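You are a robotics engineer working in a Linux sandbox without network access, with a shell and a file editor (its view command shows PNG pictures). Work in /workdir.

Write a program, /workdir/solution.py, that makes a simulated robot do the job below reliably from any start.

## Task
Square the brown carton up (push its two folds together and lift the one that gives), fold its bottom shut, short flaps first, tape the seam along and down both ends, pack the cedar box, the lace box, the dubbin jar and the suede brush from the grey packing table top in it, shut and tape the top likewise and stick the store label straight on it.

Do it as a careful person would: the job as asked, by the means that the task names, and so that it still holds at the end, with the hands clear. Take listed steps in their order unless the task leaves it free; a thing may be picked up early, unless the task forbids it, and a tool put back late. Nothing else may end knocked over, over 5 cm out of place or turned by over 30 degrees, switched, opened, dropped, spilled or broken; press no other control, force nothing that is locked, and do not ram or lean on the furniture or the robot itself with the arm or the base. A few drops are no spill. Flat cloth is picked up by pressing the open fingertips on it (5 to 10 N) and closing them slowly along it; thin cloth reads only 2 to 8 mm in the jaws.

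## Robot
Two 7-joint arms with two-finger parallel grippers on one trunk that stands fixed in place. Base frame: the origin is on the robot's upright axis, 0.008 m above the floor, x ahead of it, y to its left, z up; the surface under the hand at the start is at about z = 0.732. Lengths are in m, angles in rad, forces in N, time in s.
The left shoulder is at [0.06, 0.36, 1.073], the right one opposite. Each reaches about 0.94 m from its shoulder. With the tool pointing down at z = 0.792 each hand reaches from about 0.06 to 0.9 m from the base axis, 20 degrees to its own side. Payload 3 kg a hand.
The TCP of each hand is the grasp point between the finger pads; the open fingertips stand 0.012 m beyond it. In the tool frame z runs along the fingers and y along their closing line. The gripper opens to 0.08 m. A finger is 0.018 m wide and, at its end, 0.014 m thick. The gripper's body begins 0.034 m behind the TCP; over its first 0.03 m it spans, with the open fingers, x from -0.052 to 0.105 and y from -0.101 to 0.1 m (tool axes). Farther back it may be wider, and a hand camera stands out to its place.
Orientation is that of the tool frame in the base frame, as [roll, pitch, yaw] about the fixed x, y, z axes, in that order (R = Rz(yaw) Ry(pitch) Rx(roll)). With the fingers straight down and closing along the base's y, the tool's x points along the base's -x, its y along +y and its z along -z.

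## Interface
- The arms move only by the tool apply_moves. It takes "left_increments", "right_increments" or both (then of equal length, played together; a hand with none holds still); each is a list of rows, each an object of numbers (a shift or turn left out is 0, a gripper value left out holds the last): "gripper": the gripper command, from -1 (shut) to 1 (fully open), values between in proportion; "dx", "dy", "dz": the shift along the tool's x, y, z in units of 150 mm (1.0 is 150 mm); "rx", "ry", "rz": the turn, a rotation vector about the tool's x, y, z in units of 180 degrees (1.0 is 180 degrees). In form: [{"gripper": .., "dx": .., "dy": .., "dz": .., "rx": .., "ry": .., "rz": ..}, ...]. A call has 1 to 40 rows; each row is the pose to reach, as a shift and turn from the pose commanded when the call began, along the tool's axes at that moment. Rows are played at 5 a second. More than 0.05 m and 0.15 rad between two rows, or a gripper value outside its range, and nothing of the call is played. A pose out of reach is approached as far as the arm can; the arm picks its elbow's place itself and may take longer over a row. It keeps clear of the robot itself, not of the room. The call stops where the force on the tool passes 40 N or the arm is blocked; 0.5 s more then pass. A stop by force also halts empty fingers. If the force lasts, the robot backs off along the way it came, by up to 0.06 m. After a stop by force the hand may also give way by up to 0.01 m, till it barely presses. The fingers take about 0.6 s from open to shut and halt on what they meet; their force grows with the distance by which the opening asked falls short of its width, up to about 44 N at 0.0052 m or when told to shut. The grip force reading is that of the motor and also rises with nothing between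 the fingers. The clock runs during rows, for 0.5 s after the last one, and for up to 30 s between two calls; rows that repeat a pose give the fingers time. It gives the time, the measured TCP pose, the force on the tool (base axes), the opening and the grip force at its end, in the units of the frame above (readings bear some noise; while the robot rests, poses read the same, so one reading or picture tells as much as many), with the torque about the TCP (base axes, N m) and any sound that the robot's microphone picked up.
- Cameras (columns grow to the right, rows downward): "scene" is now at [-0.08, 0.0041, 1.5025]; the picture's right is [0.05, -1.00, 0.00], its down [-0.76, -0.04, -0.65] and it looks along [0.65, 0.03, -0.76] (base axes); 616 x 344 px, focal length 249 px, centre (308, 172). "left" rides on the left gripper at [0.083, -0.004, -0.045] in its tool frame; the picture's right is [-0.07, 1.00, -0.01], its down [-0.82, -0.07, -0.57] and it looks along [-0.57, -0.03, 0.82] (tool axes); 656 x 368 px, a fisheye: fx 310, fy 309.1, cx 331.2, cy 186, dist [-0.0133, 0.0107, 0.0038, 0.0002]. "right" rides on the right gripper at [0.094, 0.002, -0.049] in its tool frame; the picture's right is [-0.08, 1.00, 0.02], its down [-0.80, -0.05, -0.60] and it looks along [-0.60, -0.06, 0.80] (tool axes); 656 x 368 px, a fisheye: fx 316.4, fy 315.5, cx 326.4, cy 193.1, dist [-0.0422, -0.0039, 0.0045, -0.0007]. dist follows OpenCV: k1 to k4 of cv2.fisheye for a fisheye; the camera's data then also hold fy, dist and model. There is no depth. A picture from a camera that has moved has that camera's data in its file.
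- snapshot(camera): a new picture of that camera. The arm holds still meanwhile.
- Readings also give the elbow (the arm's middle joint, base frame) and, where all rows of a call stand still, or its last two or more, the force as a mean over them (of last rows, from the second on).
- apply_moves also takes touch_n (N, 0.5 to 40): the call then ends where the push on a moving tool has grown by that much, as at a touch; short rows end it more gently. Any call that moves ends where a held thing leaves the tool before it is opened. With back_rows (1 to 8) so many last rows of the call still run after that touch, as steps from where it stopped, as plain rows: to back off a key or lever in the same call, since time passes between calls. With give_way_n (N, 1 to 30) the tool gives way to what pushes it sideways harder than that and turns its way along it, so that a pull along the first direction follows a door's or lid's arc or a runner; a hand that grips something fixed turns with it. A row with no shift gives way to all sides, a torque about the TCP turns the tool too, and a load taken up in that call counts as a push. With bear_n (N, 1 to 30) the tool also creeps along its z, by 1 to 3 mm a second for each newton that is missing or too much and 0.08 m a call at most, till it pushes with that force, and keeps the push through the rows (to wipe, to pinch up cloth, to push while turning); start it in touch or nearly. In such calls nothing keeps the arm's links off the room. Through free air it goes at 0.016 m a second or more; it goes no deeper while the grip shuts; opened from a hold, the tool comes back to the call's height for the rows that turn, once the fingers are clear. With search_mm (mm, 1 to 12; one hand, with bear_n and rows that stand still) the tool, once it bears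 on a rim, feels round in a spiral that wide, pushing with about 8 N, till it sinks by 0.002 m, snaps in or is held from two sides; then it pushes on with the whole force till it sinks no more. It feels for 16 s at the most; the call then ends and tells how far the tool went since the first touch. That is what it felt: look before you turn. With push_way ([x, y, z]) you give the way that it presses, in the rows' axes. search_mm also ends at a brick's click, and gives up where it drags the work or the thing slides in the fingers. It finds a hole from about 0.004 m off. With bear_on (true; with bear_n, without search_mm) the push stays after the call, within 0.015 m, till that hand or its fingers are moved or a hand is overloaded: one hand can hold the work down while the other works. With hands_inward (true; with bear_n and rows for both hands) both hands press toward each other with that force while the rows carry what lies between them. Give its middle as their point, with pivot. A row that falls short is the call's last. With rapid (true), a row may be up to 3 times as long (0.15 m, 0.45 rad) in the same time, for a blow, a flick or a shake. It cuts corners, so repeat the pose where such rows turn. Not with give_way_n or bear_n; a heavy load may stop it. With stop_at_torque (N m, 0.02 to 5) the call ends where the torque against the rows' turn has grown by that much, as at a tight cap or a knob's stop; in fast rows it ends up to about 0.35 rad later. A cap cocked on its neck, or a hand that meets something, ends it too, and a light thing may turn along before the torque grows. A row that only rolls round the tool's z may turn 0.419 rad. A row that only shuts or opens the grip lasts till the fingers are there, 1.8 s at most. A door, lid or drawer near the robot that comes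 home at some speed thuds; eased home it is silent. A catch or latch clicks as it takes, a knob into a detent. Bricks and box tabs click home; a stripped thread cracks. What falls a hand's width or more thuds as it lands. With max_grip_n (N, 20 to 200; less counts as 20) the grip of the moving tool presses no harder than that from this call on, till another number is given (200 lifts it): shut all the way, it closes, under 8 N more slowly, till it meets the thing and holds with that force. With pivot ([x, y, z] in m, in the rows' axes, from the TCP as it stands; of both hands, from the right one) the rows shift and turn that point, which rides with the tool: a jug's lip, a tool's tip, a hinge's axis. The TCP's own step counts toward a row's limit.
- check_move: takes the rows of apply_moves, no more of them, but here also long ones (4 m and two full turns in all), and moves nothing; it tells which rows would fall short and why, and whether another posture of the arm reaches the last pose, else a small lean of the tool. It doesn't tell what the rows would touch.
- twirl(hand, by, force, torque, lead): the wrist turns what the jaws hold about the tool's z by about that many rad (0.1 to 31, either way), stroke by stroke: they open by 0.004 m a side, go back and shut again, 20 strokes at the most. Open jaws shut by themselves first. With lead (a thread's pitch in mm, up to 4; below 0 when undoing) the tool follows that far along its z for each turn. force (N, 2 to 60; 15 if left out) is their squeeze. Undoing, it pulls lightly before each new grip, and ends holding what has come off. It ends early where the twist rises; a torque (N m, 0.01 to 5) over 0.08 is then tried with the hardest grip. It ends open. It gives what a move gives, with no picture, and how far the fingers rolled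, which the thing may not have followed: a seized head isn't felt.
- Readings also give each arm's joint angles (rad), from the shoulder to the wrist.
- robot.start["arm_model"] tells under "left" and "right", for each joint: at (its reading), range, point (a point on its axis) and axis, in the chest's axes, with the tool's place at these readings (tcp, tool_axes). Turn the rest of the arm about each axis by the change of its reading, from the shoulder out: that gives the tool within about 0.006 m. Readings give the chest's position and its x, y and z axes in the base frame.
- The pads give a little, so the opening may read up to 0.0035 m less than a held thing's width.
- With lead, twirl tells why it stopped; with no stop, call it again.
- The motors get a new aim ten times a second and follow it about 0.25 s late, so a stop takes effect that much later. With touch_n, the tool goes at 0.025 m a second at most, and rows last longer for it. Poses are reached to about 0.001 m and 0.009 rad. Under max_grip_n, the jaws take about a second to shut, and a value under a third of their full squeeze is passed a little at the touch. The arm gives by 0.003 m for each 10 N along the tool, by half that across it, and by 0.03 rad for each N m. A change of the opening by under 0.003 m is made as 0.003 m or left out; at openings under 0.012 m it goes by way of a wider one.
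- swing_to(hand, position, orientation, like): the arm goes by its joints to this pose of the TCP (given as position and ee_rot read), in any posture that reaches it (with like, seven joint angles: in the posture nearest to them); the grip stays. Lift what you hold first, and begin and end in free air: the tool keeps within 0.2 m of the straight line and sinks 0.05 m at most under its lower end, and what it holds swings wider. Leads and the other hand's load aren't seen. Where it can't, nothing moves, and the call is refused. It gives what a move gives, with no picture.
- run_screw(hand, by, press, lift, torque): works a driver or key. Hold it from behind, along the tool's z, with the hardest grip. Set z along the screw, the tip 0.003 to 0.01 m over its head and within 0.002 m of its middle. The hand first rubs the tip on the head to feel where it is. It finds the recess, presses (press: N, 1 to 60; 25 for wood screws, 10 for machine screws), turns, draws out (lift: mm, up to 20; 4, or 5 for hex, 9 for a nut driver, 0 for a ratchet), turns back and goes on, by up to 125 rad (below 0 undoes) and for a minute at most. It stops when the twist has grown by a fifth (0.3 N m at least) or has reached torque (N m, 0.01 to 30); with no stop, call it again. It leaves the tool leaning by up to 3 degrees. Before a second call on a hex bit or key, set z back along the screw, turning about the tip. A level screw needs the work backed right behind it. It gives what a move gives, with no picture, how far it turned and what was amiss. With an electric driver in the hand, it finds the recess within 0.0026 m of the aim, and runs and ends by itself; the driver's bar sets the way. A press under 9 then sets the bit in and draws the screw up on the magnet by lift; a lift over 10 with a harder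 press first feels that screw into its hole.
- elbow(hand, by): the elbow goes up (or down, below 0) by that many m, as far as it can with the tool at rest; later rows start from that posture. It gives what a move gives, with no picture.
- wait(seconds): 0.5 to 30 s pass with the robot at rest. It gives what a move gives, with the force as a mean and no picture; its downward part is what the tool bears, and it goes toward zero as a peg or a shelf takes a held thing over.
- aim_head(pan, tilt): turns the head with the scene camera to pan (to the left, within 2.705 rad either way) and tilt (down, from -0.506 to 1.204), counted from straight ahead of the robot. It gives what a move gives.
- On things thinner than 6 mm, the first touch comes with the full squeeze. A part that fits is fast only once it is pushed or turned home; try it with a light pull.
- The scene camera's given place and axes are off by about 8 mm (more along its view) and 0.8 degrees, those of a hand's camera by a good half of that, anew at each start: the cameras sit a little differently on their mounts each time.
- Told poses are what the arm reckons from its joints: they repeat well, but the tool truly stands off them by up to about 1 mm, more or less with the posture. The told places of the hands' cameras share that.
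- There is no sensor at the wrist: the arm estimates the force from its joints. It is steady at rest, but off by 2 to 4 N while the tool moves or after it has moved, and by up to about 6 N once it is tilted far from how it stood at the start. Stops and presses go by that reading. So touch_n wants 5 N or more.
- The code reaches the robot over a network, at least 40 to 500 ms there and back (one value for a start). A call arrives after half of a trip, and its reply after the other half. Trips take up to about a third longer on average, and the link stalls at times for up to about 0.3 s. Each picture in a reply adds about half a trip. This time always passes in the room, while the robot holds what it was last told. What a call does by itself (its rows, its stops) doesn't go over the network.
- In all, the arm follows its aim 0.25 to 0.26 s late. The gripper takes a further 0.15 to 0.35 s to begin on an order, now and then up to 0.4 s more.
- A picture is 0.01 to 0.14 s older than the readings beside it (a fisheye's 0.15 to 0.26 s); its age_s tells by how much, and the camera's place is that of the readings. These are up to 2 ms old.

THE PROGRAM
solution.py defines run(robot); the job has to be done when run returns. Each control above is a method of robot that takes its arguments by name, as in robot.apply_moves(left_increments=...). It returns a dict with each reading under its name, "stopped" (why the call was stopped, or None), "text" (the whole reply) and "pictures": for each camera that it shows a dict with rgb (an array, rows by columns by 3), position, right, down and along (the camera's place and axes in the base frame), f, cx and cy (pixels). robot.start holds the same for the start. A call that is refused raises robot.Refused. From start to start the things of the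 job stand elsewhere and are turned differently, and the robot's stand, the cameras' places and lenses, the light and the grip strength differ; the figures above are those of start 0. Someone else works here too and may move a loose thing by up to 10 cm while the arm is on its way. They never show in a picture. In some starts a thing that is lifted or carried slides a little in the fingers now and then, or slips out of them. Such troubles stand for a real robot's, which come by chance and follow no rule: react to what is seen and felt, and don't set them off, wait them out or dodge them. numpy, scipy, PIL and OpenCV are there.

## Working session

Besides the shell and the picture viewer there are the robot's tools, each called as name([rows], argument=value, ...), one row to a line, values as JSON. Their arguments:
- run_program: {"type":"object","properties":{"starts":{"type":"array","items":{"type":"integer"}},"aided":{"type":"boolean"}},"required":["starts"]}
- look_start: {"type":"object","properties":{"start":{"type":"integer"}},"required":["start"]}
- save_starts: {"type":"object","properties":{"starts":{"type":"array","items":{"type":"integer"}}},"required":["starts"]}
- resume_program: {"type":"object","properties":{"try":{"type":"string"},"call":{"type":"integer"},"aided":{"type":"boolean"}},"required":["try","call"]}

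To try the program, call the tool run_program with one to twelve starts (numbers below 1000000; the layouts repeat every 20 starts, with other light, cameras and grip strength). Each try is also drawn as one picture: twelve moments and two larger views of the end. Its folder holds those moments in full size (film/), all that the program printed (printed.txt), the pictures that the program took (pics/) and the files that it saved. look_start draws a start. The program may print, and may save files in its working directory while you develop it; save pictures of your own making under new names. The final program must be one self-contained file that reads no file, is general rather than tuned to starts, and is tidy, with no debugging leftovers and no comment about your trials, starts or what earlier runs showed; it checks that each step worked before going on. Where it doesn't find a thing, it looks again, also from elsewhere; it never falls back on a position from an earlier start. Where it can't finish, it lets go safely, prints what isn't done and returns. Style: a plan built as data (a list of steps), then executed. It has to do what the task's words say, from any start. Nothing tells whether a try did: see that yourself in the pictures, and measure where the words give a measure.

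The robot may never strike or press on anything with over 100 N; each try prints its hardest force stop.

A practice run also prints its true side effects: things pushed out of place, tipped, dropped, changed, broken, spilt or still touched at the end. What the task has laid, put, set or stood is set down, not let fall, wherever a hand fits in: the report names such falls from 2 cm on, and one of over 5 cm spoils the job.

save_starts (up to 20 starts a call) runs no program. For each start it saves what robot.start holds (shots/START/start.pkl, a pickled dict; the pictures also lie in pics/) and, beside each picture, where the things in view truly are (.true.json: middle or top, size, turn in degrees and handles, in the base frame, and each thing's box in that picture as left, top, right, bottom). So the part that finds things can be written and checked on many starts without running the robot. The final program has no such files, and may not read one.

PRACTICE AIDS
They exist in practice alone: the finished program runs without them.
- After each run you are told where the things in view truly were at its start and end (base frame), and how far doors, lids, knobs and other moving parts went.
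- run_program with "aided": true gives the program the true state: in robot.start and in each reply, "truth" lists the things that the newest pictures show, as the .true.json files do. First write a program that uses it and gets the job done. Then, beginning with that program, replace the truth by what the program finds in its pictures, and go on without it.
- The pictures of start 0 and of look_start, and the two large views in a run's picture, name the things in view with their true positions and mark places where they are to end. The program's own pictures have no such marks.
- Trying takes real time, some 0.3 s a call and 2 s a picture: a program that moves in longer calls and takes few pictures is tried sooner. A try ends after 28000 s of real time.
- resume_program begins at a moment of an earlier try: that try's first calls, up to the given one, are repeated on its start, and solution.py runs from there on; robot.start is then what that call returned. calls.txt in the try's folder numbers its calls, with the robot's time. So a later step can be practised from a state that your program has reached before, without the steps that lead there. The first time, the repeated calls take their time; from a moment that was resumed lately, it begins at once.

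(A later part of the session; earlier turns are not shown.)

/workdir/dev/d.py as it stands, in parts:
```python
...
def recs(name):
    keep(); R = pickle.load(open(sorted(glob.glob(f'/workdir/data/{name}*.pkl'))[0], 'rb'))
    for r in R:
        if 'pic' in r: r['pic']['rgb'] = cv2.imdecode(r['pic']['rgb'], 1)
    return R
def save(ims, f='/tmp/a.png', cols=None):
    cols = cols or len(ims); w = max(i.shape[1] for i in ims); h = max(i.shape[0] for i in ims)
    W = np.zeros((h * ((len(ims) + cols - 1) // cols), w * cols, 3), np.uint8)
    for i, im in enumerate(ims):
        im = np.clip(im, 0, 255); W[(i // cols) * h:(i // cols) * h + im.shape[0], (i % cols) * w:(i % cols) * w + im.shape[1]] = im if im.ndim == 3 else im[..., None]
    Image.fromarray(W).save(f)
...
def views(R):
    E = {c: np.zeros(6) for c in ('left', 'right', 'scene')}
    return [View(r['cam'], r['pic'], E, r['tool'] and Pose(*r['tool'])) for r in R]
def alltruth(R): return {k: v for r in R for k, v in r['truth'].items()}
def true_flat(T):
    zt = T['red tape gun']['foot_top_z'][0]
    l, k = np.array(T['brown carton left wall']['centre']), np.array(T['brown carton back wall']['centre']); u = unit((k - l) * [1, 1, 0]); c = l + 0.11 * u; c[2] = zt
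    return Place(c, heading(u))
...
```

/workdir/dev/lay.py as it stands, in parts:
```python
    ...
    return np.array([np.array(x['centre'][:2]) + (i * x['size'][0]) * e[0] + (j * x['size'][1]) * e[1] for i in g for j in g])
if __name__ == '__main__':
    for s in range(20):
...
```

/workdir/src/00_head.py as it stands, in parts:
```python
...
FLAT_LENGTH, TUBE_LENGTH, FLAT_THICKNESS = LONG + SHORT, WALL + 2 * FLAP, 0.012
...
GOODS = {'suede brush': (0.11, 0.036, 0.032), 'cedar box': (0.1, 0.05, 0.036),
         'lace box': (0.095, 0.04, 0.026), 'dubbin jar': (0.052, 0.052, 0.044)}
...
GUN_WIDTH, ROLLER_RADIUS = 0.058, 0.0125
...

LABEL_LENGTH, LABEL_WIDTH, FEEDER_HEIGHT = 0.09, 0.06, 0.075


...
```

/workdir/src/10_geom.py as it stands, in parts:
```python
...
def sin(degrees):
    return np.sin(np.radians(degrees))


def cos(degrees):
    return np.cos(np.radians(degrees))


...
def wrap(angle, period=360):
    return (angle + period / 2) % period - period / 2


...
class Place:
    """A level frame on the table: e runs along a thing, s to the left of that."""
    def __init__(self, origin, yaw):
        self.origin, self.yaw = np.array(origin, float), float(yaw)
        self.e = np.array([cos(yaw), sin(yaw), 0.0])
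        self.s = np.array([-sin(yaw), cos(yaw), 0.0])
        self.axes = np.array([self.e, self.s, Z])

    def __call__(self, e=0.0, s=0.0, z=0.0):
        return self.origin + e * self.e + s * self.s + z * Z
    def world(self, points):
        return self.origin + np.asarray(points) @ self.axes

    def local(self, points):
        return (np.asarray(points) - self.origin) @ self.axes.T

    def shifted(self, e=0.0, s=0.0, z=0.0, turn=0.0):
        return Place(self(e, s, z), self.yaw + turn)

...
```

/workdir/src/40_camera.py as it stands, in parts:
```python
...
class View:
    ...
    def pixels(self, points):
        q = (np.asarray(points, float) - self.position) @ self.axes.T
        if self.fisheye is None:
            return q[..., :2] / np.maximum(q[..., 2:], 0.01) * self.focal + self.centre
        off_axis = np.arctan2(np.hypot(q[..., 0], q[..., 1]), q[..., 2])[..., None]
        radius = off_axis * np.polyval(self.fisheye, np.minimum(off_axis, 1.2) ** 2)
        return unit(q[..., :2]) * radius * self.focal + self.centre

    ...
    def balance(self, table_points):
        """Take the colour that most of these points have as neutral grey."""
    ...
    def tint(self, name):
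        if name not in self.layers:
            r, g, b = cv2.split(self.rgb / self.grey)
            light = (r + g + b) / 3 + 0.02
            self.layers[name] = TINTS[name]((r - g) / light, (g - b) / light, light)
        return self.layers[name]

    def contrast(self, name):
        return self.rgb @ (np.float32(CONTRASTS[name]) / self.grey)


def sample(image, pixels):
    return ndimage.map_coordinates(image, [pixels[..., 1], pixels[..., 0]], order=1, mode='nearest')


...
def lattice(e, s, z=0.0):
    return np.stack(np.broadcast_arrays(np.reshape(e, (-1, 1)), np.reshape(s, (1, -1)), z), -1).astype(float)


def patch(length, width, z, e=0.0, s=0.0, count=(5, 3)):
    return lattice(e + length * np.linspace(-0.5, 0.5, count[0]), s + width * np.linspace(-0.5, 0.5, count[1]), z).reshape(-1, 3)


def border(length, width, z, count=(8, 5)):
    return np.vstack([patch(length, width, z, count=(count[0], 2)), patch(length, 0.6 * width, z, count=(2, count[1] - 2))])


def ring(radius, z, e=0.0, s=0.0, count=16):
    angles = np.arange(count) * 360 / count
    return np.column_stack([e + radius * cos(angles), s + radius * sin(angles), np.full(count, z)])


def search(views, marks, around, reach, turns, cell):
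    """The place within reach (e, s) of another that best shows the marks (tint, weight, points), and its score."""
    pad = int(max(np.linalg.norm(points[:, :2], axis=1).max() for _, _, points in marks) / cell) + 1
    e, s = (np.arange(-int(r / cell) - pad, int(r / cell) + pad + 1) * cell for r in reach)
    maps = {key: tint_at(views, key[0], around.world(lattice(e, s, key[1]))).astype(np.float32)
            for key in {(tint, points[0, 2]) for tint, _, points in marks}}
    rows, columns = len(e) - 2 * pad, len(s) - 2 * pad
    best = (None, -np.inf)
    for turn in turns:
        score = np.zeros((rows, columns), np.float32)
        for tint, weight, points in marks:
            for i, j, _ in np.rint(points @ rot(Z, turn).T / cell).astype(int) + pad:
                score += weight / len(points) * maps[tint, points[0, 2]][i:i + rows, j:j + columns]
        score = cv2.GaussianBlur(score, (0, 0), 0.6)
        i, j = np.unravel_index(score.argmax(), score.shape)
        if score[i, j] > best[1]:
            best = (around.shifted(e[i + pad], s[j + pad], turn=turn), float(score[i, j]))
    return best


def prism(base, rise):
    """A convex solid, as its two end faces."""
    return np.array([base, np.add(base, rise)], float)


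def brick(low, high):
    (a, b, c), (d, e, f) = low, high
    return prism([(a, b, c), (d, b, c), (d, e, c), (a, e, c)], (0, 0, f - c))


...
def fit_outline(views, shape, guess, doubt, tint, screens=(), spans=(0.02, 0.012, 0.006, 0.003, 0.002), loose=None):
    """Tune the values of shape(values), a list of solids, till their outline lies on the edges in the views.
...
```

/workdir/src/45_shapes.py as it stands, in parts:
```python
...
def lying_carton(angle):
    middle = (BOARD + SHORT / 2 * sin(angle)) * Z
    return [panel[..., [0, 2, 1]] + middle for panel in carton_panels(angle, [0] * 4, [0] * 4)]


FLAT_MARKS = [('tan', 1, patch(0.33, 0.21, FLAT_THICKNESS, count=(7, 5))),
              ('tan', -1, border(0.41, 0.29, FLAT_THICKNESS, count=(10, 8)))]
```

View /tmp/a.png

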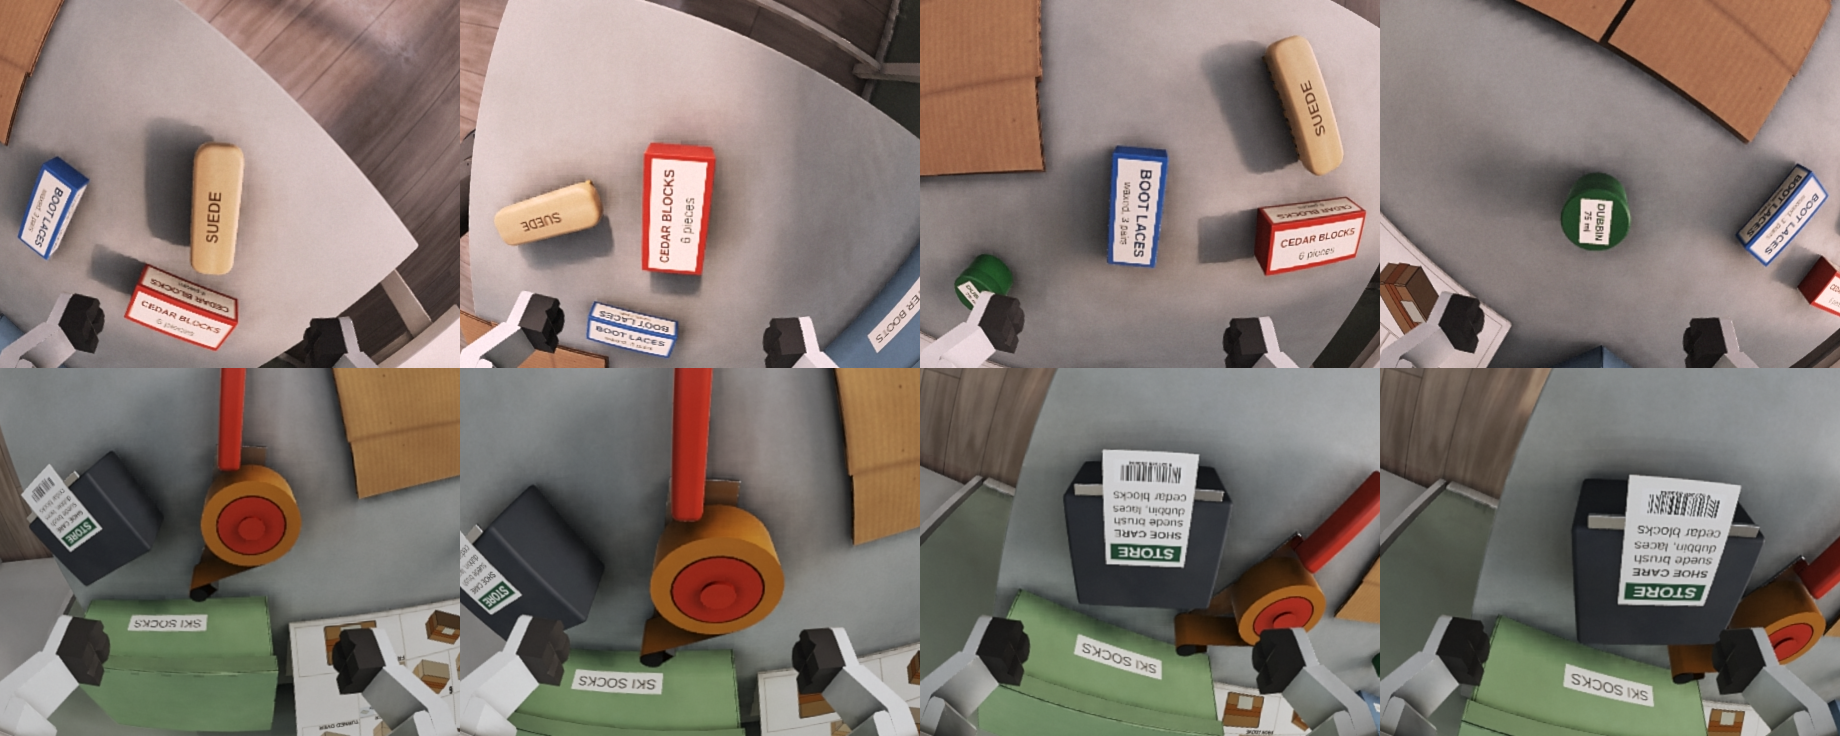

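```bash
cd /workdir/dev && cat > v1.py <<'EOF'
exec(open('/workdir/dev/d.py').read())
import time
def calibrate(V):
    g = Place([0.6, 0, 0.74], 0)
    for v in V: v.balance(g.world(patch(0.3, 1.0, 0, count=(15, 40))))
    p, sc = search(V[:3], FLAT_MARKS, g, (0.3, 0.45), range(-180, 0, 6), 0.015)
    p, sc2 = search(V[:7], FLAT_MARKS, p, (0.04, 0.04), range(-8, 9, 2), 0.008)
    hd = np.array([.003] * 3 + [.005] * 3); L = lying_carton(2)
    f = fit_outline(V[:7], lambda v: [Place(v[:3], v[3]).world(s) for s in L], np.r_[p.origin, p.yaw], [.03, .03, .015, 5], 'tan', spans=(0.03, 0.02, 0.012, 0.006, 0.003, 0.002), loose=dict(left=hd, right=hd, scene=2 * hd))
    p = Place(f.values[:3], f.values[3])
    slot = lattice([-0.039, -0.037], [-0.11, -0.1, -0.09, -0.08, -0.07, 0.07, 0.08, 0.09, 0.1, 0.11], 0.009).reshape(-1, 3)
    def dark(q): return np.mean([np.mean(sample(v.contrast('white'), v.pixels(q.world(slot)))) for v in V[3:7]])
    d = dark(p), dark(p.shifted(turn=180))
    if d[1] < d[0]: p = p.shifted(turn=180)
    f = fit_outline(V[:7], lambda v: [Place(v[:3], v[3]).world(s) for s in L], np.r_[p.origin, p.yaw], [.03, .03, .015, 5], 'tan', spans=(0.006, 0.003, 0.002), loose=dict(left=hd, right=hd, scene=2 * hd))
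    return Place(f.values[:3], f.values[3]), (sc, sc2, f.agreement, min(d) / max(d))
if __name__ == '__main__':
    ims = []; out = {}
    for k in range(100, 110):
        R = recs(f'068_start{k}'); T = alltruth(R); V = views(R); t = true_flat(T); p, info = calibrate(V)
        print(k, (t.local(p.origin) * 1000).round(1), round(wrap(p.yaw - t.yaw), 2), np.round(info, 2)); out[k] = (p.origin, p.yaw, V[0].errors)
        P = Place([0.65, 0, p.origin[2]], 180).world(lattice(np.arange(-0.5, 0.5, 0.004), np.arange(-0.9, 0.9, 0.004)))
        px = V[2].pixels(P).astype(np.float32); ims.append(cv2.remap(V[2].rgb, px[..., 0], px[..., 1], cv2.INTER_LINEAR))
    pickle.dump(out, open('/workdir/data/cal.pkl', 'wb')); save(ims, cols=4)
EOF
python3 v1.py
```

```text
100 [-1.4  0.9 -0.2] 0.01 [0.92 0.98 0.9  0.34]
101 [-1.8 -0.4  1.8] 0.02 [0.83 0.93 0.9  0.86]
102 [-0.8 -0.1 -2. ] -0.03 [0.87 0.99 0.93 0.61]
103 [-0.5 -1.  -2.1] -0.19 [0.93 0.99 0.89 0.53]
104 [1.9 0.2 0.7] 0.15 [0.89 0.94 0.9  0.78]
105 [ 1.3 -0.7  0.6] -0.16 [0.84 0.75 0.94 0.63]
106 [-0.3 -0.6  3.5] 0.14 [0.88 0.98 0.85 0.69]
107 [-0.4  0.6 -2.6] 0.04 [0.86 0.95 0.92 0.62]
108 [0.3 0.2 3.5] -0.38 [0.84 0.94 0.91 0.68]
109 [-0.  -0.3 -0.4] 0.11 [0.84 0.94 0.92 0.78]
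```

View /tmp/a.png

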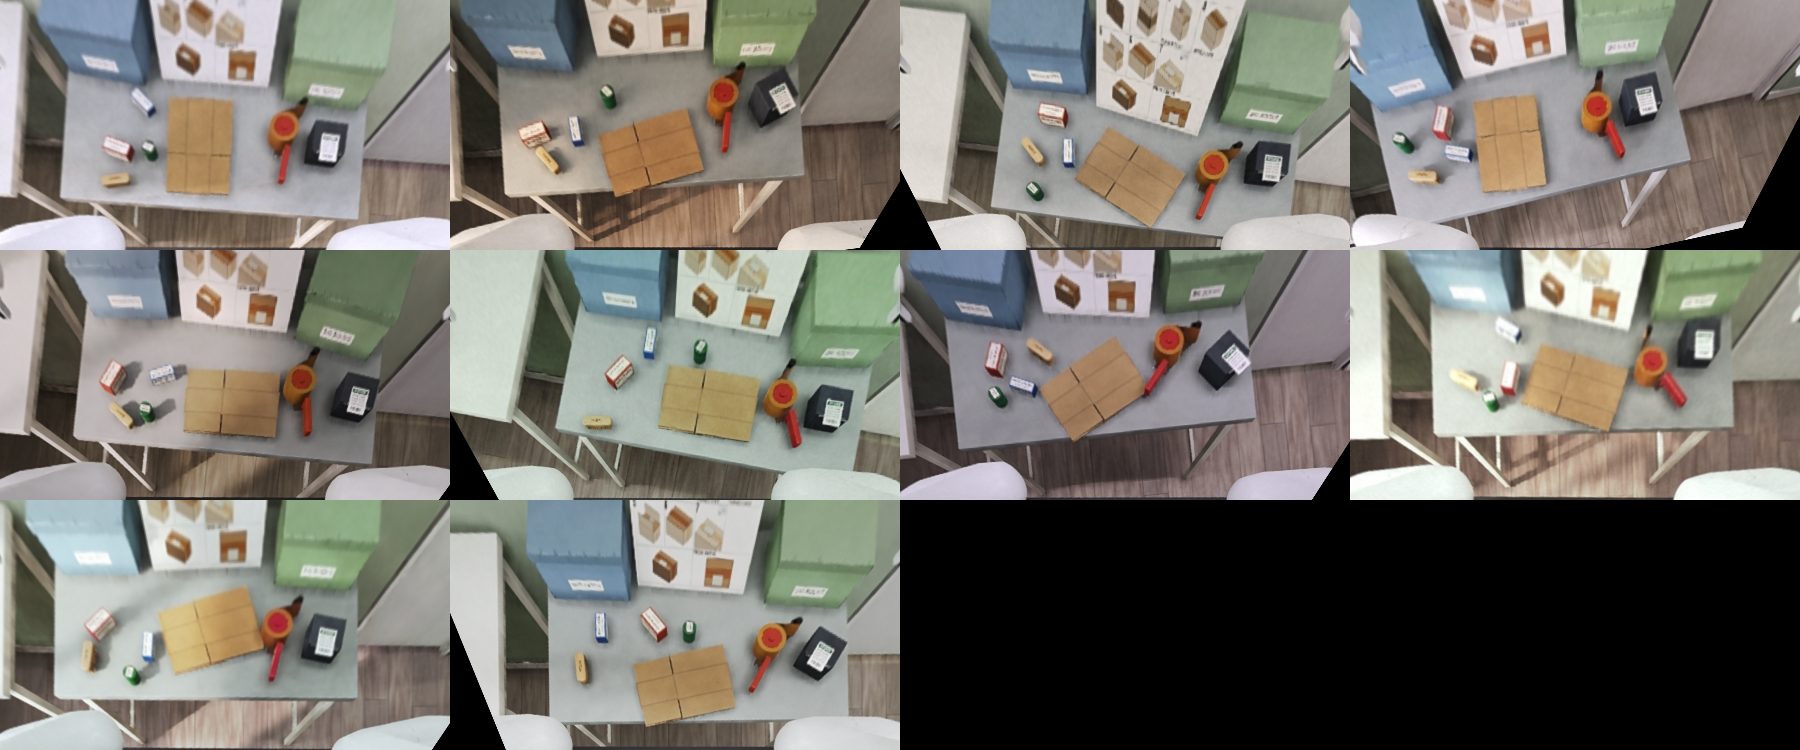

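```bash
cd /workdir/dev && cat >> d.py <<'EOF'
def load(k, run='068'):
    R = recs(f'0??_start{k}'); V = views(R); o, yaw, E = pickle.load(open('/workdir/data/cal.pkl', 'rb'))[k]; V[0].errors.update(E); T = alltruth(R)
    g = Place([0.6, 0, o[2]], 0)
    for v in V: v.balance(g.world(patch(0.3, 1.0, 0, count=(15, 40))))
    return R, V, T
def ortho(v, P):
    px = v.pixels(P).astype(np.float32); return cv2.remap(v.rgb, px[..., 0], px[..., 1], cv2.INTER_CUBIC).clip(0, 255)
def tplace(x, turn=0): return Place([*x['centre'][:2], x['foot_top_z'][0]], x['yaw'] + turn)
def grid(im, n):
    im = im.copy(); im[::n] = im[::n] * 0.6 + [0, 100, 100]; im[:, ::n] = im[:, ::n] * 0.6 + [0, 100, 100]; return im
EOF
python3 -c "
exec(open('d.py').read())
ims=[]
for k in (101,104,109):
    R,V,T=load(k); t=true_flat(T); e=np.arange(-0.05,-0.02,0.002)
    for v in V[3:7]: print(k, sample(v.contrast('white'), v.pixels(t.world(lattice(e,[-.11,-.1,-.09,-.08,.08,.09,.1,.11],0.009)))).mean(1).round(2))
print(e)
R,V,T=load(102); L=tplace(T['leaflet'],90)
u=np.arange(0.33,-0.02,-0.001); s=np.arange(0.25,-0.25,-0.001); ang=63
P=np.stack(np.broadcast_arrays(-0.0965+u[:,None]*cos(ang), s[None], u[:,None]*sin(ang)),-1)
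ims+=[grid(ortho(V[i],L.world(P)),50) for i in (2,3)]
R,V,T=load(101); G=tplace(T['red tape gun'])
for z,i in ((0.053,10),(0.044,8)): ims.append(grid(ortho(V[i],G.world(lattice(np.arange(-.175,.175,.0005*1.25),np.arange(.1,-.1,-.0005*1.25),z)).transpose(1,0,2)),40))
F=tplace(T['store label'],-90); ims.append(grid(ortho(V[12],F.world(lattice(np.arange(-.1,.075,.0005),np.arange(-.1,.1,.0005),0.001))),50))
ims.append(cv2.resize(V[6].rgb[130:330,30:330],None,fx=1.8,fy=1.8))
save(ims,cols=3)
"
```

```text
101 [0.37 0.37 0.37 0.36 0.37 0.38 0.37 0.26 0.1  0.09 0.21 0.35 0.38 0.37 0.37]
101 [0.36 0.37 0.38 0.36 0.27 0.15 0.11 0.21 0.33 0.38 0.37 0.37 0.36 0.36 0.36]
101 [0.38 0.38 0.37 0.37 0.38 0.39 0.32 0.13 0.05 0.16 0.33 0.38 0.37 0.37 0.36]
101 [0.4  0.4  0.4  0.41 0.38 0.24 0.08 0.09 0.27 0.4  0.41 0.39 0.39 0.39 0.39]
104 [0.38 0.38 0.38 0.38 0.38 0.38 0.39 0.38 0.31 0.16 0.1  0.2  0.31 0.35 0.35]
104 [0.35 0.35 0.35 0.34 0.31 0.22 0.15 0.17 0.26 0.32 0.33 0.33 0.33 0.33 0.32]
104 [0.34 0.34 0.34 0.33 0.33 0.34 0.34 0.27 0.09 0.05 0.17 0.31 0.33 0.32 0.32]
104 [0.36 0.36 0.35 0.35 0.35 0.33 0.25 0.13 0.12 0.23 0.33 0.35 0.34 0.34 0.33]
109 [0.35 0.35 0.35 0.35 0.35 0.37 0.35 0.21 0.07 0.08 0.25 0.35 0.36 0.35 0.35]
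109 [0.35 0.35 0.35 0.35 0.33 0.27 0.19 0.15 0.22 0.3  0.34 0.35 0.35 0.35 0.35]
109 [0.36 0.36 0.36 0.36 0.36 0.37 0.36 0.21 0.07 0.08 0.25 0.37 0.37 0.36 0.36]
109 [0.36 0.36 0.36 0.36 0.36 0.34 0.23 0.12 0.16 0.29 0.36 0.36 0.36 0.36 0.36]
[-0.05  -0.048 -0.046 -0.044 -0.042 -0.04  -0.038 -0.036 -0.034 -0.032 -0.03  -0.028 -0.026 -0.024 -0.022]Traceback (most recent call last):
  File "<string>", line 8, in <module>
    R,V,T=load(102); L=tplace(T['leaflet'],90)
                              ~^^^^^^^^^^^
KeyError: 'leaflet'
```

View /tmp/a.png

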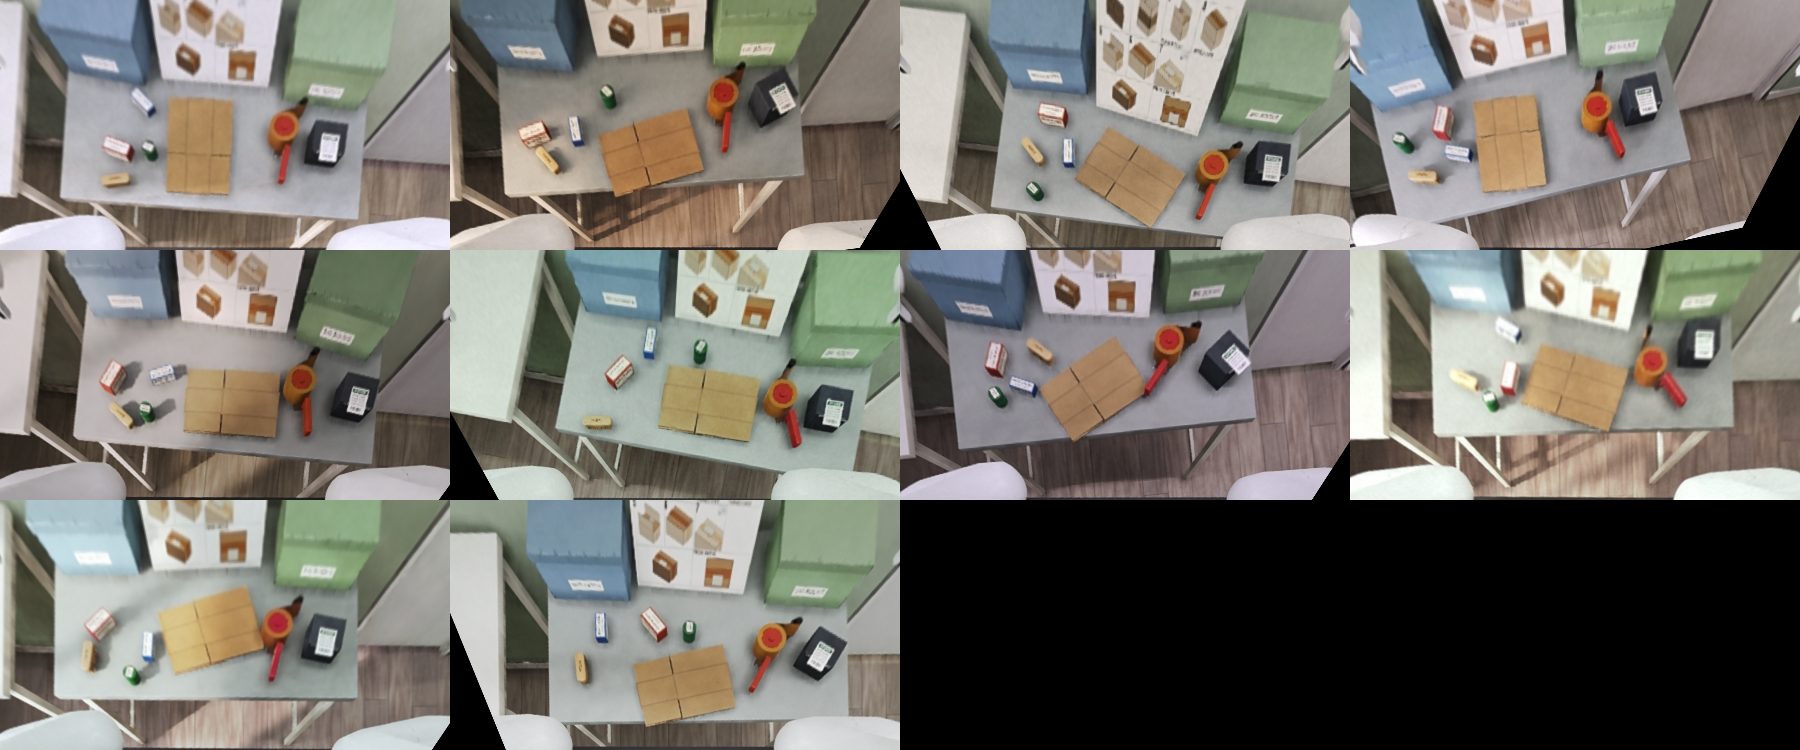

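```bash
cd /workdir/dev && python3 -c "
exec(open('d.py').read())
ims=[]
R,V,T=load(109); L=tplace(T['leaflet'],90)
u=np.arange(0.35,-0.02,-0.001); s=np.arange(0.25,-0.25,-0.001); ang=63
P=np.stack(np.broadcast_arrays(-0.0965+u[:,None]*cos(ang), s[None], u[:,None]*sin(ang)),-1)
ims+=[grid(ortho(V[i],L.world(P)),50) for i in (2,3)]
R,V,T=load(101); G=tplace(T['red tape gun'])
for z,i in ((0.053,10),(0.044,6)): ims.append(grid(ortho(V[i],G.world(lattice(np.arange(-.175,.175,.0005*1.25),np.arange(.1,-.1,-.0005*1.25),z)).transpose(1,0,2)),40))
F=tplace(T['store label'],-90); ims.append(grid(ortho(V[12],F.world(lattice(np.arange(-.1,.075,.0005),np.arange(-.1,.1,.0005),0.001))),50))
ims.append(cv2.resize(V[6].rgb[130:330,30:330],None,fx=1.8,fy=1.8))
save(ims,cols=3)
"
```

```text
(no output)
```

View /tmp/a.png

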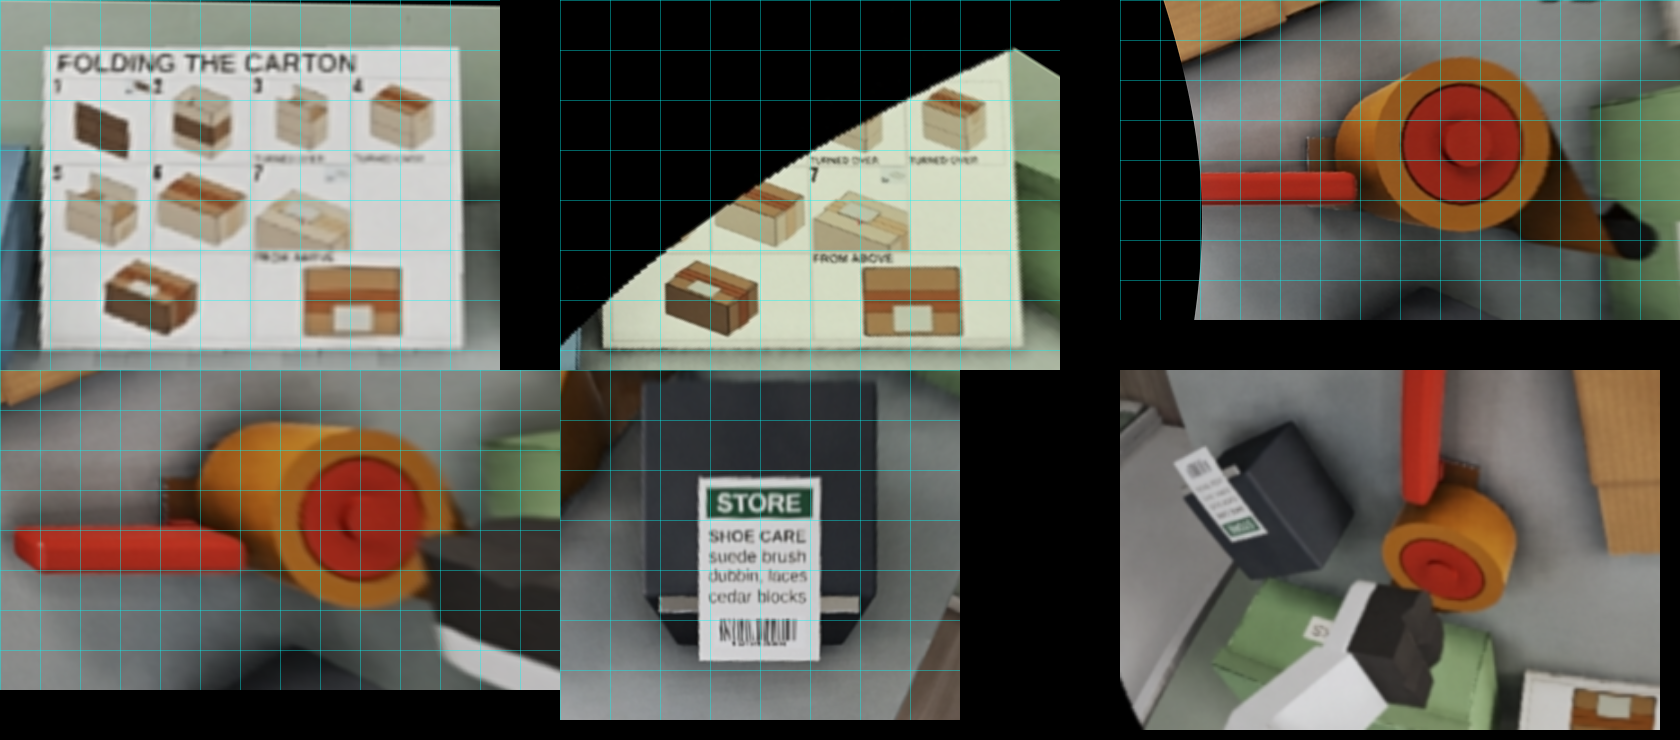

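```bash
cd /workdir && python3 - <<'EOF'
s=open('src/45_shapes.py').read()
i=s.index("FLAT_MARKS =")
s=s[:i]+'''def block(length, width, height, e=0.0, s=0.0, foot=0.0):
    return brick((e - length / 2, s - width / 2, foot), (e + length / 2, s + width / 2, height))


def drum(radius, height, e=0.0, s=0.0, foot=0.0):
    return prism(ring(radius, foot, e, s), (height - foot) * Z)


def box_kind(tint, length, width, height):
    return Kind([(tint, 1, border(length - 0.005, width - 0.005, height)),
                 (tint, -0.5, patch(length - 0.03, width - 0.03, height)),
                 (tint, -1, border(length + 0.05, width + 0.05, height))],
                0.005, 180, 0.12, [block(length, width, height)], tint)


def store_box_kind(tint):
    return Kind([(tint, 1, patch(0.21, 0.28, 0.138)), (tint, -1, patch(0.15, 0.37, 0.138, count=(5, 2))),
                 (tint, 1, patch(0, 0.28, 0.012, e=-0.115, count=(1, 8))),
                 (tint, -1, patch(0, 0.28, 0, e=-0.135, count=(1, 8)))],
                0.012, 50, 0.6, [block(0.24, 0.31, 0.14)])


def leaflet_marks(up, weight, *lefts):
    return 'tan', weight, lattice(up * cos(63), lefts, up * sin(63))[0]


# How a thing is found and what room it takes: its marks, the grain and the turns of the search for them, the least
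# score that counts, its solids, and the tint and the solids (if others) whose outline tells its place exactly.
Kind = namedtuple('Kind', 'marks cell sweep least solids tint outline', defaults=[None, None])
KINDS = {
    'table': Kind(
        [('grey', 1, patch(0, TABLE_WIDTH - 0.04, 0, e=0.02, count=(1, 30))),
         ('grey', -1, patch(0, TABLE_WIDTH - 0.04, 0, e=-0.035, count=(1, 30))),
         ('grey', 0.5, patch(0.3, TABLE_WIDTH - 0.04, 0, e=0.17, count=(8, 2))),
         ('grey', -0.5, patch(0.3, TABLE_WIDTH + 0.04, 0, e=0.17, count=(8, 2)))],
        0.016, 70, 0.3, []),
    'blue store box': store_box_kind('blue'),
    'green store box': store_box_kind('green'),
    'leaflet': Kind(
        [leaflet_marks(0.05, 1, 0.125, 0.1, 0.075, -0.065, -0.1, -0.135), leaflet_marks(0.05, -1, 0.18, 0.02, -0.02, -0.18),
         leaflet_marks(0.0, -0.5, 0.1, 0, -0.1), leaflet_marks(0.095, -0.5, 0.15, 0.05, -0.12, -0.15),
         leaflet_marks(0.135, 1, 0.15, 0.05, -0.05), leaflet_marks(0.225, 0.5, 0.15, 0.05, -0.05, -0.15)],
        0.012, 70, 0.8, [prism([(0, -0.21, 0), (0.195, -0.21, 0), (0.14, -0.21, 0.268)], 0.42 * Y)]),
    'flat carton': Kind(
        [('tan', 1, patch(0.33, 0.21, FLAT_THICKNESS, count=(7, 5))),
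         ('tan', -1, border(0.41, 0.29, FLAT_THICKNESS, count=(10, 8)))],
        0.015, 180, 0.5, lying_carton(2), 'tan'),
    'tape gun': Kind(
        [('scarlet', 1, ring(0.025, 0.056, 0.036, 0.009)), ('orange', 1, ring(0.046, 0.056, 0.036, 0.009)),
         ('scarlet', 1, patch(0.11, 0.008, 0.044, -0.09, -0.017, (8, 2)))],
        0.008, 360, 1.2,
        [drum(0.055, GUN_WIDTH, 0.036, 0.009), block(0.135, 0.022, 0.044, -0.087, -0.017), block(0.09, 0.04, 0.055, 0.11, -0.043)],
        'scarlet', [drum(0.037, 0.056, 0.036, 0.009, 0.055), block(0.13, 0.022, 0.044, -0.088, -0.017, 0.014)]),
    'label': Kind(
        [('dark', 1, patch(0.02, 0.09, FEEDER_HEIGHT, e=-0.068)), ('dark', 1, patch(0.07, 0.088, FEEDER_HEIGHT, -0.04, 0, (5, 2))),
         ('dark', -1, patch(0.05, 0.045, FEEDER_HEIGHT, e=0.012)), ('green', 1, patch(0.004, 0.045, FEEDER_HEIGHT, -0.033, 0, (2, 6)))],
        0.007, 360, 1.2, [block(0.115, 0.12, FEEDER_HEIGHT, e=-0.04)],
        'white', [block(LABEL_LENGTH, LABEL_WIDTH, FEEDER_HEIGHT, foot=FEEDER_HEIGHT - 0.0005)]),
    'cedar box': box_kind('red', *GOODS['cedar box']),
    'lace box': box_kind('blue', *GOODS['lace box']),
    'dubbin jar': Kind(
        [('green', 1, ring(0.021, 0.044)), ('green', -1, ring(0.055, 0.044))],
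        0.005, 1, 0.25, [drum(0.026, 0.044)], 'green'),
    'suede brush': Kind(
        [('tan', 1, patch(0.09, 0.022, 0.032, count=(8, 3))), ('tan', -1, border(0.145, 0.08, 0.032))],
        0.005, 180, 0.35, [block(*GOODS['suede brush'])], 'tan', [block(0.108, 0.035, 0.03, foot=0.014)]),
}


def find(name, views, around, reach, allowed=None, screens=()):
    """Where the views show that thing within reach (e, s) of a place, or None."""
    kind = KINDS[name]
    step = np.degrees(2 * kind.cell / max(np.linalg.norm(points[:, :2], axis=1).max() for _, _, points in kind.marks))
    place, _ = search(views, kind.marks, around, reach, np.arange(-kind.sweep / 2, kind.sweep / 2, step), kind.cell, allowed)
    place, score = search(views, kind.marks, place, [3 * kind.cell] * 2, np.linspace(-step, step, 9), kind.cell / 2)
    if score < kind.least:
        return None
    if kind.tint:
        fit = fit_outline(views, lambda v: Place(v[:3], v[3]).put(kind.outline or kind.solids), place.values,
                          [0.02, 0.02, 0.0002, 8], kind.tint, screens, spans=(2 * kind.cell, kind.cell, 0.003, 0.002))
        place = Place(fit.values[:3], fit.values[3])
        place.info = (score, fit.agreement)  # DEV
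    else: place.info = (score, 0)  # DEV
    return place


'''
open('src/45_shapes.py','w').write(s)
s=open('src/40_camera.py').read()
s=s.replace("def search(views, marks, around, reach, turns, cell):","def search(views, marks, around, reach, turns, cell, allowed=None):")
s=s.replace("    best = (None, -np.inf)\n","    barred = 0 if allowed is None else 10 * ~allowed(around.world(lattice(e[pad:-pad], s[pad:-pad])))\n    best = (None, -np.inf)\n")
s=s.replace("score = cv2.GaussianBlur(score, (0, 0), 0.6)","score = cv2.GaussianBlur(score, (0, 0), 0.6) - barred")
open('src/40_camera.py','w').write(s)
s=open('src/10_geom.py').read()
s=s.replace("        self.axes = np.array([self.e, self.s, Z])\n","        self.axes = np.array([self.e, self.s, Z])\n        self.values = np.array([*self.origin, self.yaw])\n")
s=s.replace("    def local(self, points):","    def put(self, solids):\n        return [self.world(solid) for solid in solids]\n\n    def local(self, points):")
open('src/10_geom.py','w').write(s)
s=open('src/00_head.py').read()
s=s.replace("LABEL_LENGTH, LABEL_WIDTH, FEEDER_HEIGHT = 0.09, 0.06, 0.075","LABEL_LENGTH, LABEL_WIDTH, FEEDER_HEIGHT = 0.09, 0.06, 0.075\nTABLE_WIDTH, TABLE_DEPTH = 1.2, 0.7")
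open('src/00_head.py','w').write(s)
EOF
cd dev; cat > v2.py <<'EOF'
exec(open('/workdir/dev/d.py').read())
import time
TN={'tape gun':('red tape gun',0),'label':('store label',-90),'leaflet':('leaflet',90),'green store box':('store box lid',90)}
def err(nm,p,T):
    if p is None: return 'NONE'
    k,tu=TN.get(nm,(nm,0)); info='%.2f/%.2f'%p.info
    if k not in T: return f'({info})'
    t=tplace(T[k],tu)
    if nm=='leaflet': t=t.shifted(-0.0965)
    d=t.local(p.origin)*1000
    return '%.0f,%.0f,%.1f(%s)'%(d[0],d[1],wrap(p.yaw-t.yaw,180 if nm in GOODS else 360)*(nm!='dubbin jar'),info)
if __name__=='__main__':
  out={}
  for k in map(int,sys.argv[1:]):
    R,V,T=load(k); zt=T['red tape gun']['foot_top_z'][0]; t0=time.time(); W={}
    tb=W['table']=find('table',V[:3],Place([0.4,0,zt],0),(0.25,0.35))
    W['blue store box']=find('blue store box',V[:3],tb.shifted(0.6,0.4),(0.2,0.2))
    W['green store box']=find('green store box',V[:3],tb.shifted(0.6,-0.4),(0.2,0.2))
    W['leaflet']=find('leaflet',V[:3],tb.shifted(0.47,0),(0.2,0.25))
    for nm in ('tape gun','label',*GOODS): W[nm]=find(nm,V[:7],tb.shifted(0.26),(0.26,0.6))
    print(k,'%.1fs'%(time.time()-t0),' '.join(nm[:4]+' '+err(nm,p,T) for nm,p in W.items()))
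    print('    close',' '.join(nm[:4]+' '+err(nm,find(nm,[V[i] for i in ii],W[nm],(0.12,0.12)),T) for nm,ii in zip((*GOODS,'tape gun','tape gun','label','label'),([7],[9],[11],[13],[8],[10],[12],[14])) if W[nm]))
    W['flat carton']=true_flat(T); out[k]={n:p.values for n,p in W.items() if p}
  f='/workdir/data/world.pkl'; old=pickle.load(open(f,'rb')) if os.path.exists(f) else {}; pickle.dump({**old,**out},open(f,'wb'))
EOF
python3 v2.py $(seq 100 109)
```

```text
100 0.9s tabl (1.40/0.00) blue (1.73/0.00) gree 51,-840,1.5(1.61/0.00) leaf (1.58/0.00) tape -3,1,0.4(2.87/0.89) labe 1,-1,-0.0(2.57/0.95) sued 1,0,-0.4(0.89/0.85) ceda -0,-0,0.1(0.83/0.77) lace -1,-1,1.0(0.66/0.72) dubb -0,-1,-0.0(0.86/0.90)
    close sued -0,1,-0.5(1.00/0.72) ceda 1,-1,-0.1(0.87/0.97) lace -1,-1,0.2(0.74/0.98) dubb 2,-1,-0.0(0.93/0.72) tape -1,1,-0.4(2.95/0.88) tape -1,1,-0.0(2.88/0.68) labe 1,-2,-0.4(2.71/1.00) labe 1,-1,-0.3(2.70/1.00)
101 0.9s tabl (1.24/0.00) blue (1.80/0.00) gree -2,7,-2.6(1.65/0.00) leaf 8,-15,3.6(1.41/0.00) tape 1,1,0.8(2.78/0.94) labe -3,1,-0.5(2.34/0.96) sued -1,-1,-0.0(0.90/0.74) ceda 2,0,0.2(0.78/0.87) lace 1,1,-0.0(0.72/0.70) dubb 1,2,-0.0(0.63/0.90)
    close sued -1,-0,0.6(0.98/0.58) ceda -2,-0,0.5(0.86/1.00) lace 1,0,-0.1(0.84/1.00) dubb 3,1,-0.0(0.94/0.84) tape 1,0,0.6(2.81/1.00) tape 1,0,0.8(2.80/0.97) labe -0,-1,-0.0(2.63/1.00) labe -123,94,173.8(2.72/0.22)
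102 0.9s tabl (1.13/0.00) blue (1.68/0.00) gree 3,6,-0.9(1.61/0.00) leaf (1.69/0.00) tape -1,2,1.4(2.82/0.65) labe -0,-1,0.2(2.45/0.89) sued -5,0,0.4(0.91/0.69) ceda -0,-2,-0.4(0.67/0.84) lace 0,-0,0.1(0.65/0.76) dubb 0,-0,-0.0(0.82/0.87)
    close sued -0,1,0.4(1.00/0.74) ceda 1,1,0.1(0.89/0.96) lace -0,-0,0.1(0.88/0.98) dubb -2,-1,-0.0(0.94/0.73) tape -1,-1,0.3(2.97/0.71) tape -3,-0,1.0(2.95/0.59) labe 1,1,0.1(2.61/1.00) labe 1,1,0.2(2.61/0.97)
103 0.9s tabl (1.29/0.00) blue (1.76/0.00) gree -5,4,-2.5(1.34/0.00) leaf (1.41/0.00) tape -2,5,2.0(2.79/0.78) labe 2,1,-0.5(2.38/0.87) sued 1,-1,0.2(0.88/0.65) ceda 0,-2,-0.4(0.78/0.77) lace -0,0,0.3(0.69/0.64) dubb 2,-1,-0.0(0.63/0.87)
    close sued -1,1,0.1(1.00/0.70) ceda -2,1,-0.8(0.84/0.87) lace 119,139,45.8(0.24/0.21) dubb -1,-0,0.0(0.92/0.57) tape -0,0,0.2(2.73/0.94) tape -1,0,-0.3(2.73/0.68) labe 0,-1,-0.6(2.67/1.00) labe 0,-1,-0.6(2.62/1.00)
104 0.9s tabl (1.20/0.00) blue (1.40/0.00) gree 2,-3,0.7(1.84/0.00) leaf (1.29/0.00) tape -1,-0,1.2(2.89/0.89) labe -0,1,0.4(2.37/0.94) sued -2,-3,0.6(0.92/0.70) ceda 2,-3,0.1(0.76/0.73) lace -3,-1,-0.6(0.71/0.63) dubb -2,-0,-0.0(0.90/0.65)
    close sued -1,0,0.0(0.99/0.69) ceda 1,-0,-0.3(0.86/0.94) lace -2,-0,-0.6(0.83/0.93) dubb -3,-0,-0.0(0.95/0.61) tape 1,-1,0.4(2.89/0.85) tape 0,-1,0.5(2.86/0.77) labe -1,1,0.3(2.56/1.00) labe -1,2,0.3(2.61/1.00)
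105 0.9s tabl (1.10/0.00) blue (1.57/0.00) gree -95,-819,6.4(1.47/0.00) leaf -1,-10,-4.7(1.32/0.00) tape -2,0,0.8(2.75/0.84) labe 1,1,-0.6(2.22/0.98) sued 2,0,0.2(0.74/0.86) ceda -0,-1,-0.1(0.68/0.91) lace 0,1,-0.7(0.41/0.68) dubb -0,1,0.0(0.60/0.87)
    close sued 0,0,-0.0(0.81/0.74) ceda 0,-0,-0.5(0.85/0.97) lace -1,-1,0.4(0.87/0.87) dubb -2,2,0.0(0.92/0.79) tape -2,-0,0.4(2.86/0.99) tape -3,-0,0.4(2.84/0.80) labe 2,1,-0.6(2.59/1.00) labe 2,1,-0.4(2.61/1.00)
106 0.9s tabl (1.36/0.00) blue (1.82/0.00) gree 10,-1,-1.1(1.65/0.00) leaf (1.58/0.00) tape 2,1,-0.2(2.92/0.87) labe -2,3,0.0(2.40/0.91) sued 0,-1,-0.3(0.98/0.80) ceda -2,1,0.1(0.67/0.80) lace -1,1,-1.0(0.77/0.56) dubb -0,1,-0.0(0.80/0.78)
    close sued 1,-1,-0.1(0.99/0.72) ceda -1,-0,-0.1(0.87/1.00) lace 6,-1,-0.2(0.65/0.76) dubb -2,-1,-0.0(0.92/0.86) tape 2,1,-0.1(2.97/0.96) tape 2,1,0.0(2.93/0.96) labe -1,1,-0.1(2.70/0.92) labe -1,1,0.2(2.70/0.65)
107 0.9s tabl (1.36/0.00) blue (1.48/0.00) gree -1,1,-0.9(1.69/0.00) leaf -9,-11,-5.1(1.07/0.00) tape -2,3,0.7(2.70/0.73) labe -133,-37,-175.2(2.35/0.41) sued -164,-442,-21.6(0.69/0.37) ceda 1,-2,-0.7(0.73/0.73) lace -1,0,-0.4(0.52/0.80) dubb 1,3,0.0(0.79/0.69)
    close sued -192,-431,11.8(0.75/0.14) ceda 1,1,-1.7(0.89/0.60) lace -2,0,-1.1(0.78/0.58) dubb 3,0,0.0(0.96/0.64) tape -1,0,0.4(2.92/0.78) tape -4,0,0.8(2.90/0.59) labe -125,-8,-159.2(2.63/0.25) labe -134,-16,-179.7(2.74/0.25)
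108 0.8s tabl (1.35/0.00) blue (0.97/0.00) gree -54,-840,-6.2(1.49/0.00) leaf (1.48/0.00) tape 1,0,-0.7(2.88/0.78) labe -1,1,0.0(2.32/0.78) sued 2,1,2.4(0.78/0.64) ceda 0,3,-0.4(0.77/0.77) lace 2,-2,0.2(0.70/0.43) dubb 1,1,0.0(0.85/0.60)
    close sued 2,3,0.3(0.86/0.72) ceda 2,2,-0.5(0.87/1.00) lace 3,2,-0.1(0.83/1.00) dubb 3,2,0.0(0.93/0.72) tape 2,-0,-0.3(2.96/1.00) tape 2,-0,-0.3(2.94/0.97) labe -2,1,0.0(2.52/0.60) labe -2,0,-0.0(2.59/0.62)
109 0.9s tabl (0.97/0.00) blue (1.59/0.00) gree 2,7,0.1(1.31/0.00) leaf 10,-20,4.6(1.48/0.00) tape -1,-0,0.5(2.57/0.85) labe -0,-1,0.3(2.36/0.97) sued 1,1,-0.3(0.90/0.61) ceda -1,0,0.6(0.70/0.83) lace 0,-1,-0.5(0.56/0.62) dubb -1,2,-0.0(0.68/0.82)
    close sued -1,1,-0.5(0.98/0.72) ceda 1,-1,0.7(0.86/0.86) lace 1,-1,0.4(0.83/0.86) dubb -3,1,-0.0(0.93/0.75) tape 0,0,1.0(2.79/0.99) tape 0,0,0.7(2.84/0.80) labe -1,-0,0.1(2.69/1.00) labe -1,0,0.3(2.63/1.00)
```

```bash
cd /workdir/dev && python3 -c "
exec(open('d.py').read())
ims=[]
for k,i,t in ((103,11,'blue'),(106,11,'blue'),(107,5,'tan')):
    R,V,T=load(k); ims+=[V[i].rgb,V[i].tint(t)*255]; print([ (v.grey/v.grey.mean()).round(2).tolist()+[int(v.grey.mean())] for v in V if v.name=='left'])
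save(ims,cols=2)
"
```

```text
[[1.0199999809265137, 0.9800000190734863, 1.0, 142], [1.0299999713897705, 0.9800000190734863, 1.0, 136], [1.0199999809265137, 0.9700000286102295, 1.0, 136], [1.0199999809265137, 0.9700000286102295, 1.0099999904632568, 137], [1.3200000524520874, 1.0099999904632568, 0.6700000166893005, 118], [1.3200000524520874, 1.0, 0.6700000166893005, 118], [1.0199999809265137, 0.9700000286102295, 1.0199999809265137, 126]]
[[1.0399999618530273, 0.9900000095367432, 0.9700000286102295, 147], [1.0499999523162842, 0.9900000095367432, 0.9700000286102295, 165], [1.0399999618530273, 0.9900000095367432, 0.9700000286102295, 135], [1.0399999618530273, 0.9900000095367432, 0.9700000286102295, 130], [1.0399999618530273, 0.9900000095367432, 0.9700000286102295, 125], [1.0399999618530273, 0.9900000095367432, 0.9700000286102295, 130], [1.0399999618530273, 0.9900000095367432, 0.9700000286102295, 136]]
[[1.0499999523162842, 1.0099999904632568, 0.9399999976158142, 159], [1.0499999523162842, 1.0, 0.949999988079071, 148], [1.0399999618530273, 1.0099999904632568, 0.949999988079071, 177], [1.0399999618530273, 1.0, 0.9599999785423279, 194], [1.0499999523162842, 1.0099999904632568, 0.949999988079071, 171], [1.0299999713897705, 1.0, 0.9599999785423279, 177], [1.0399999618530273, 1.0099999904632568, 0.9599999785423279, 187]]
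```

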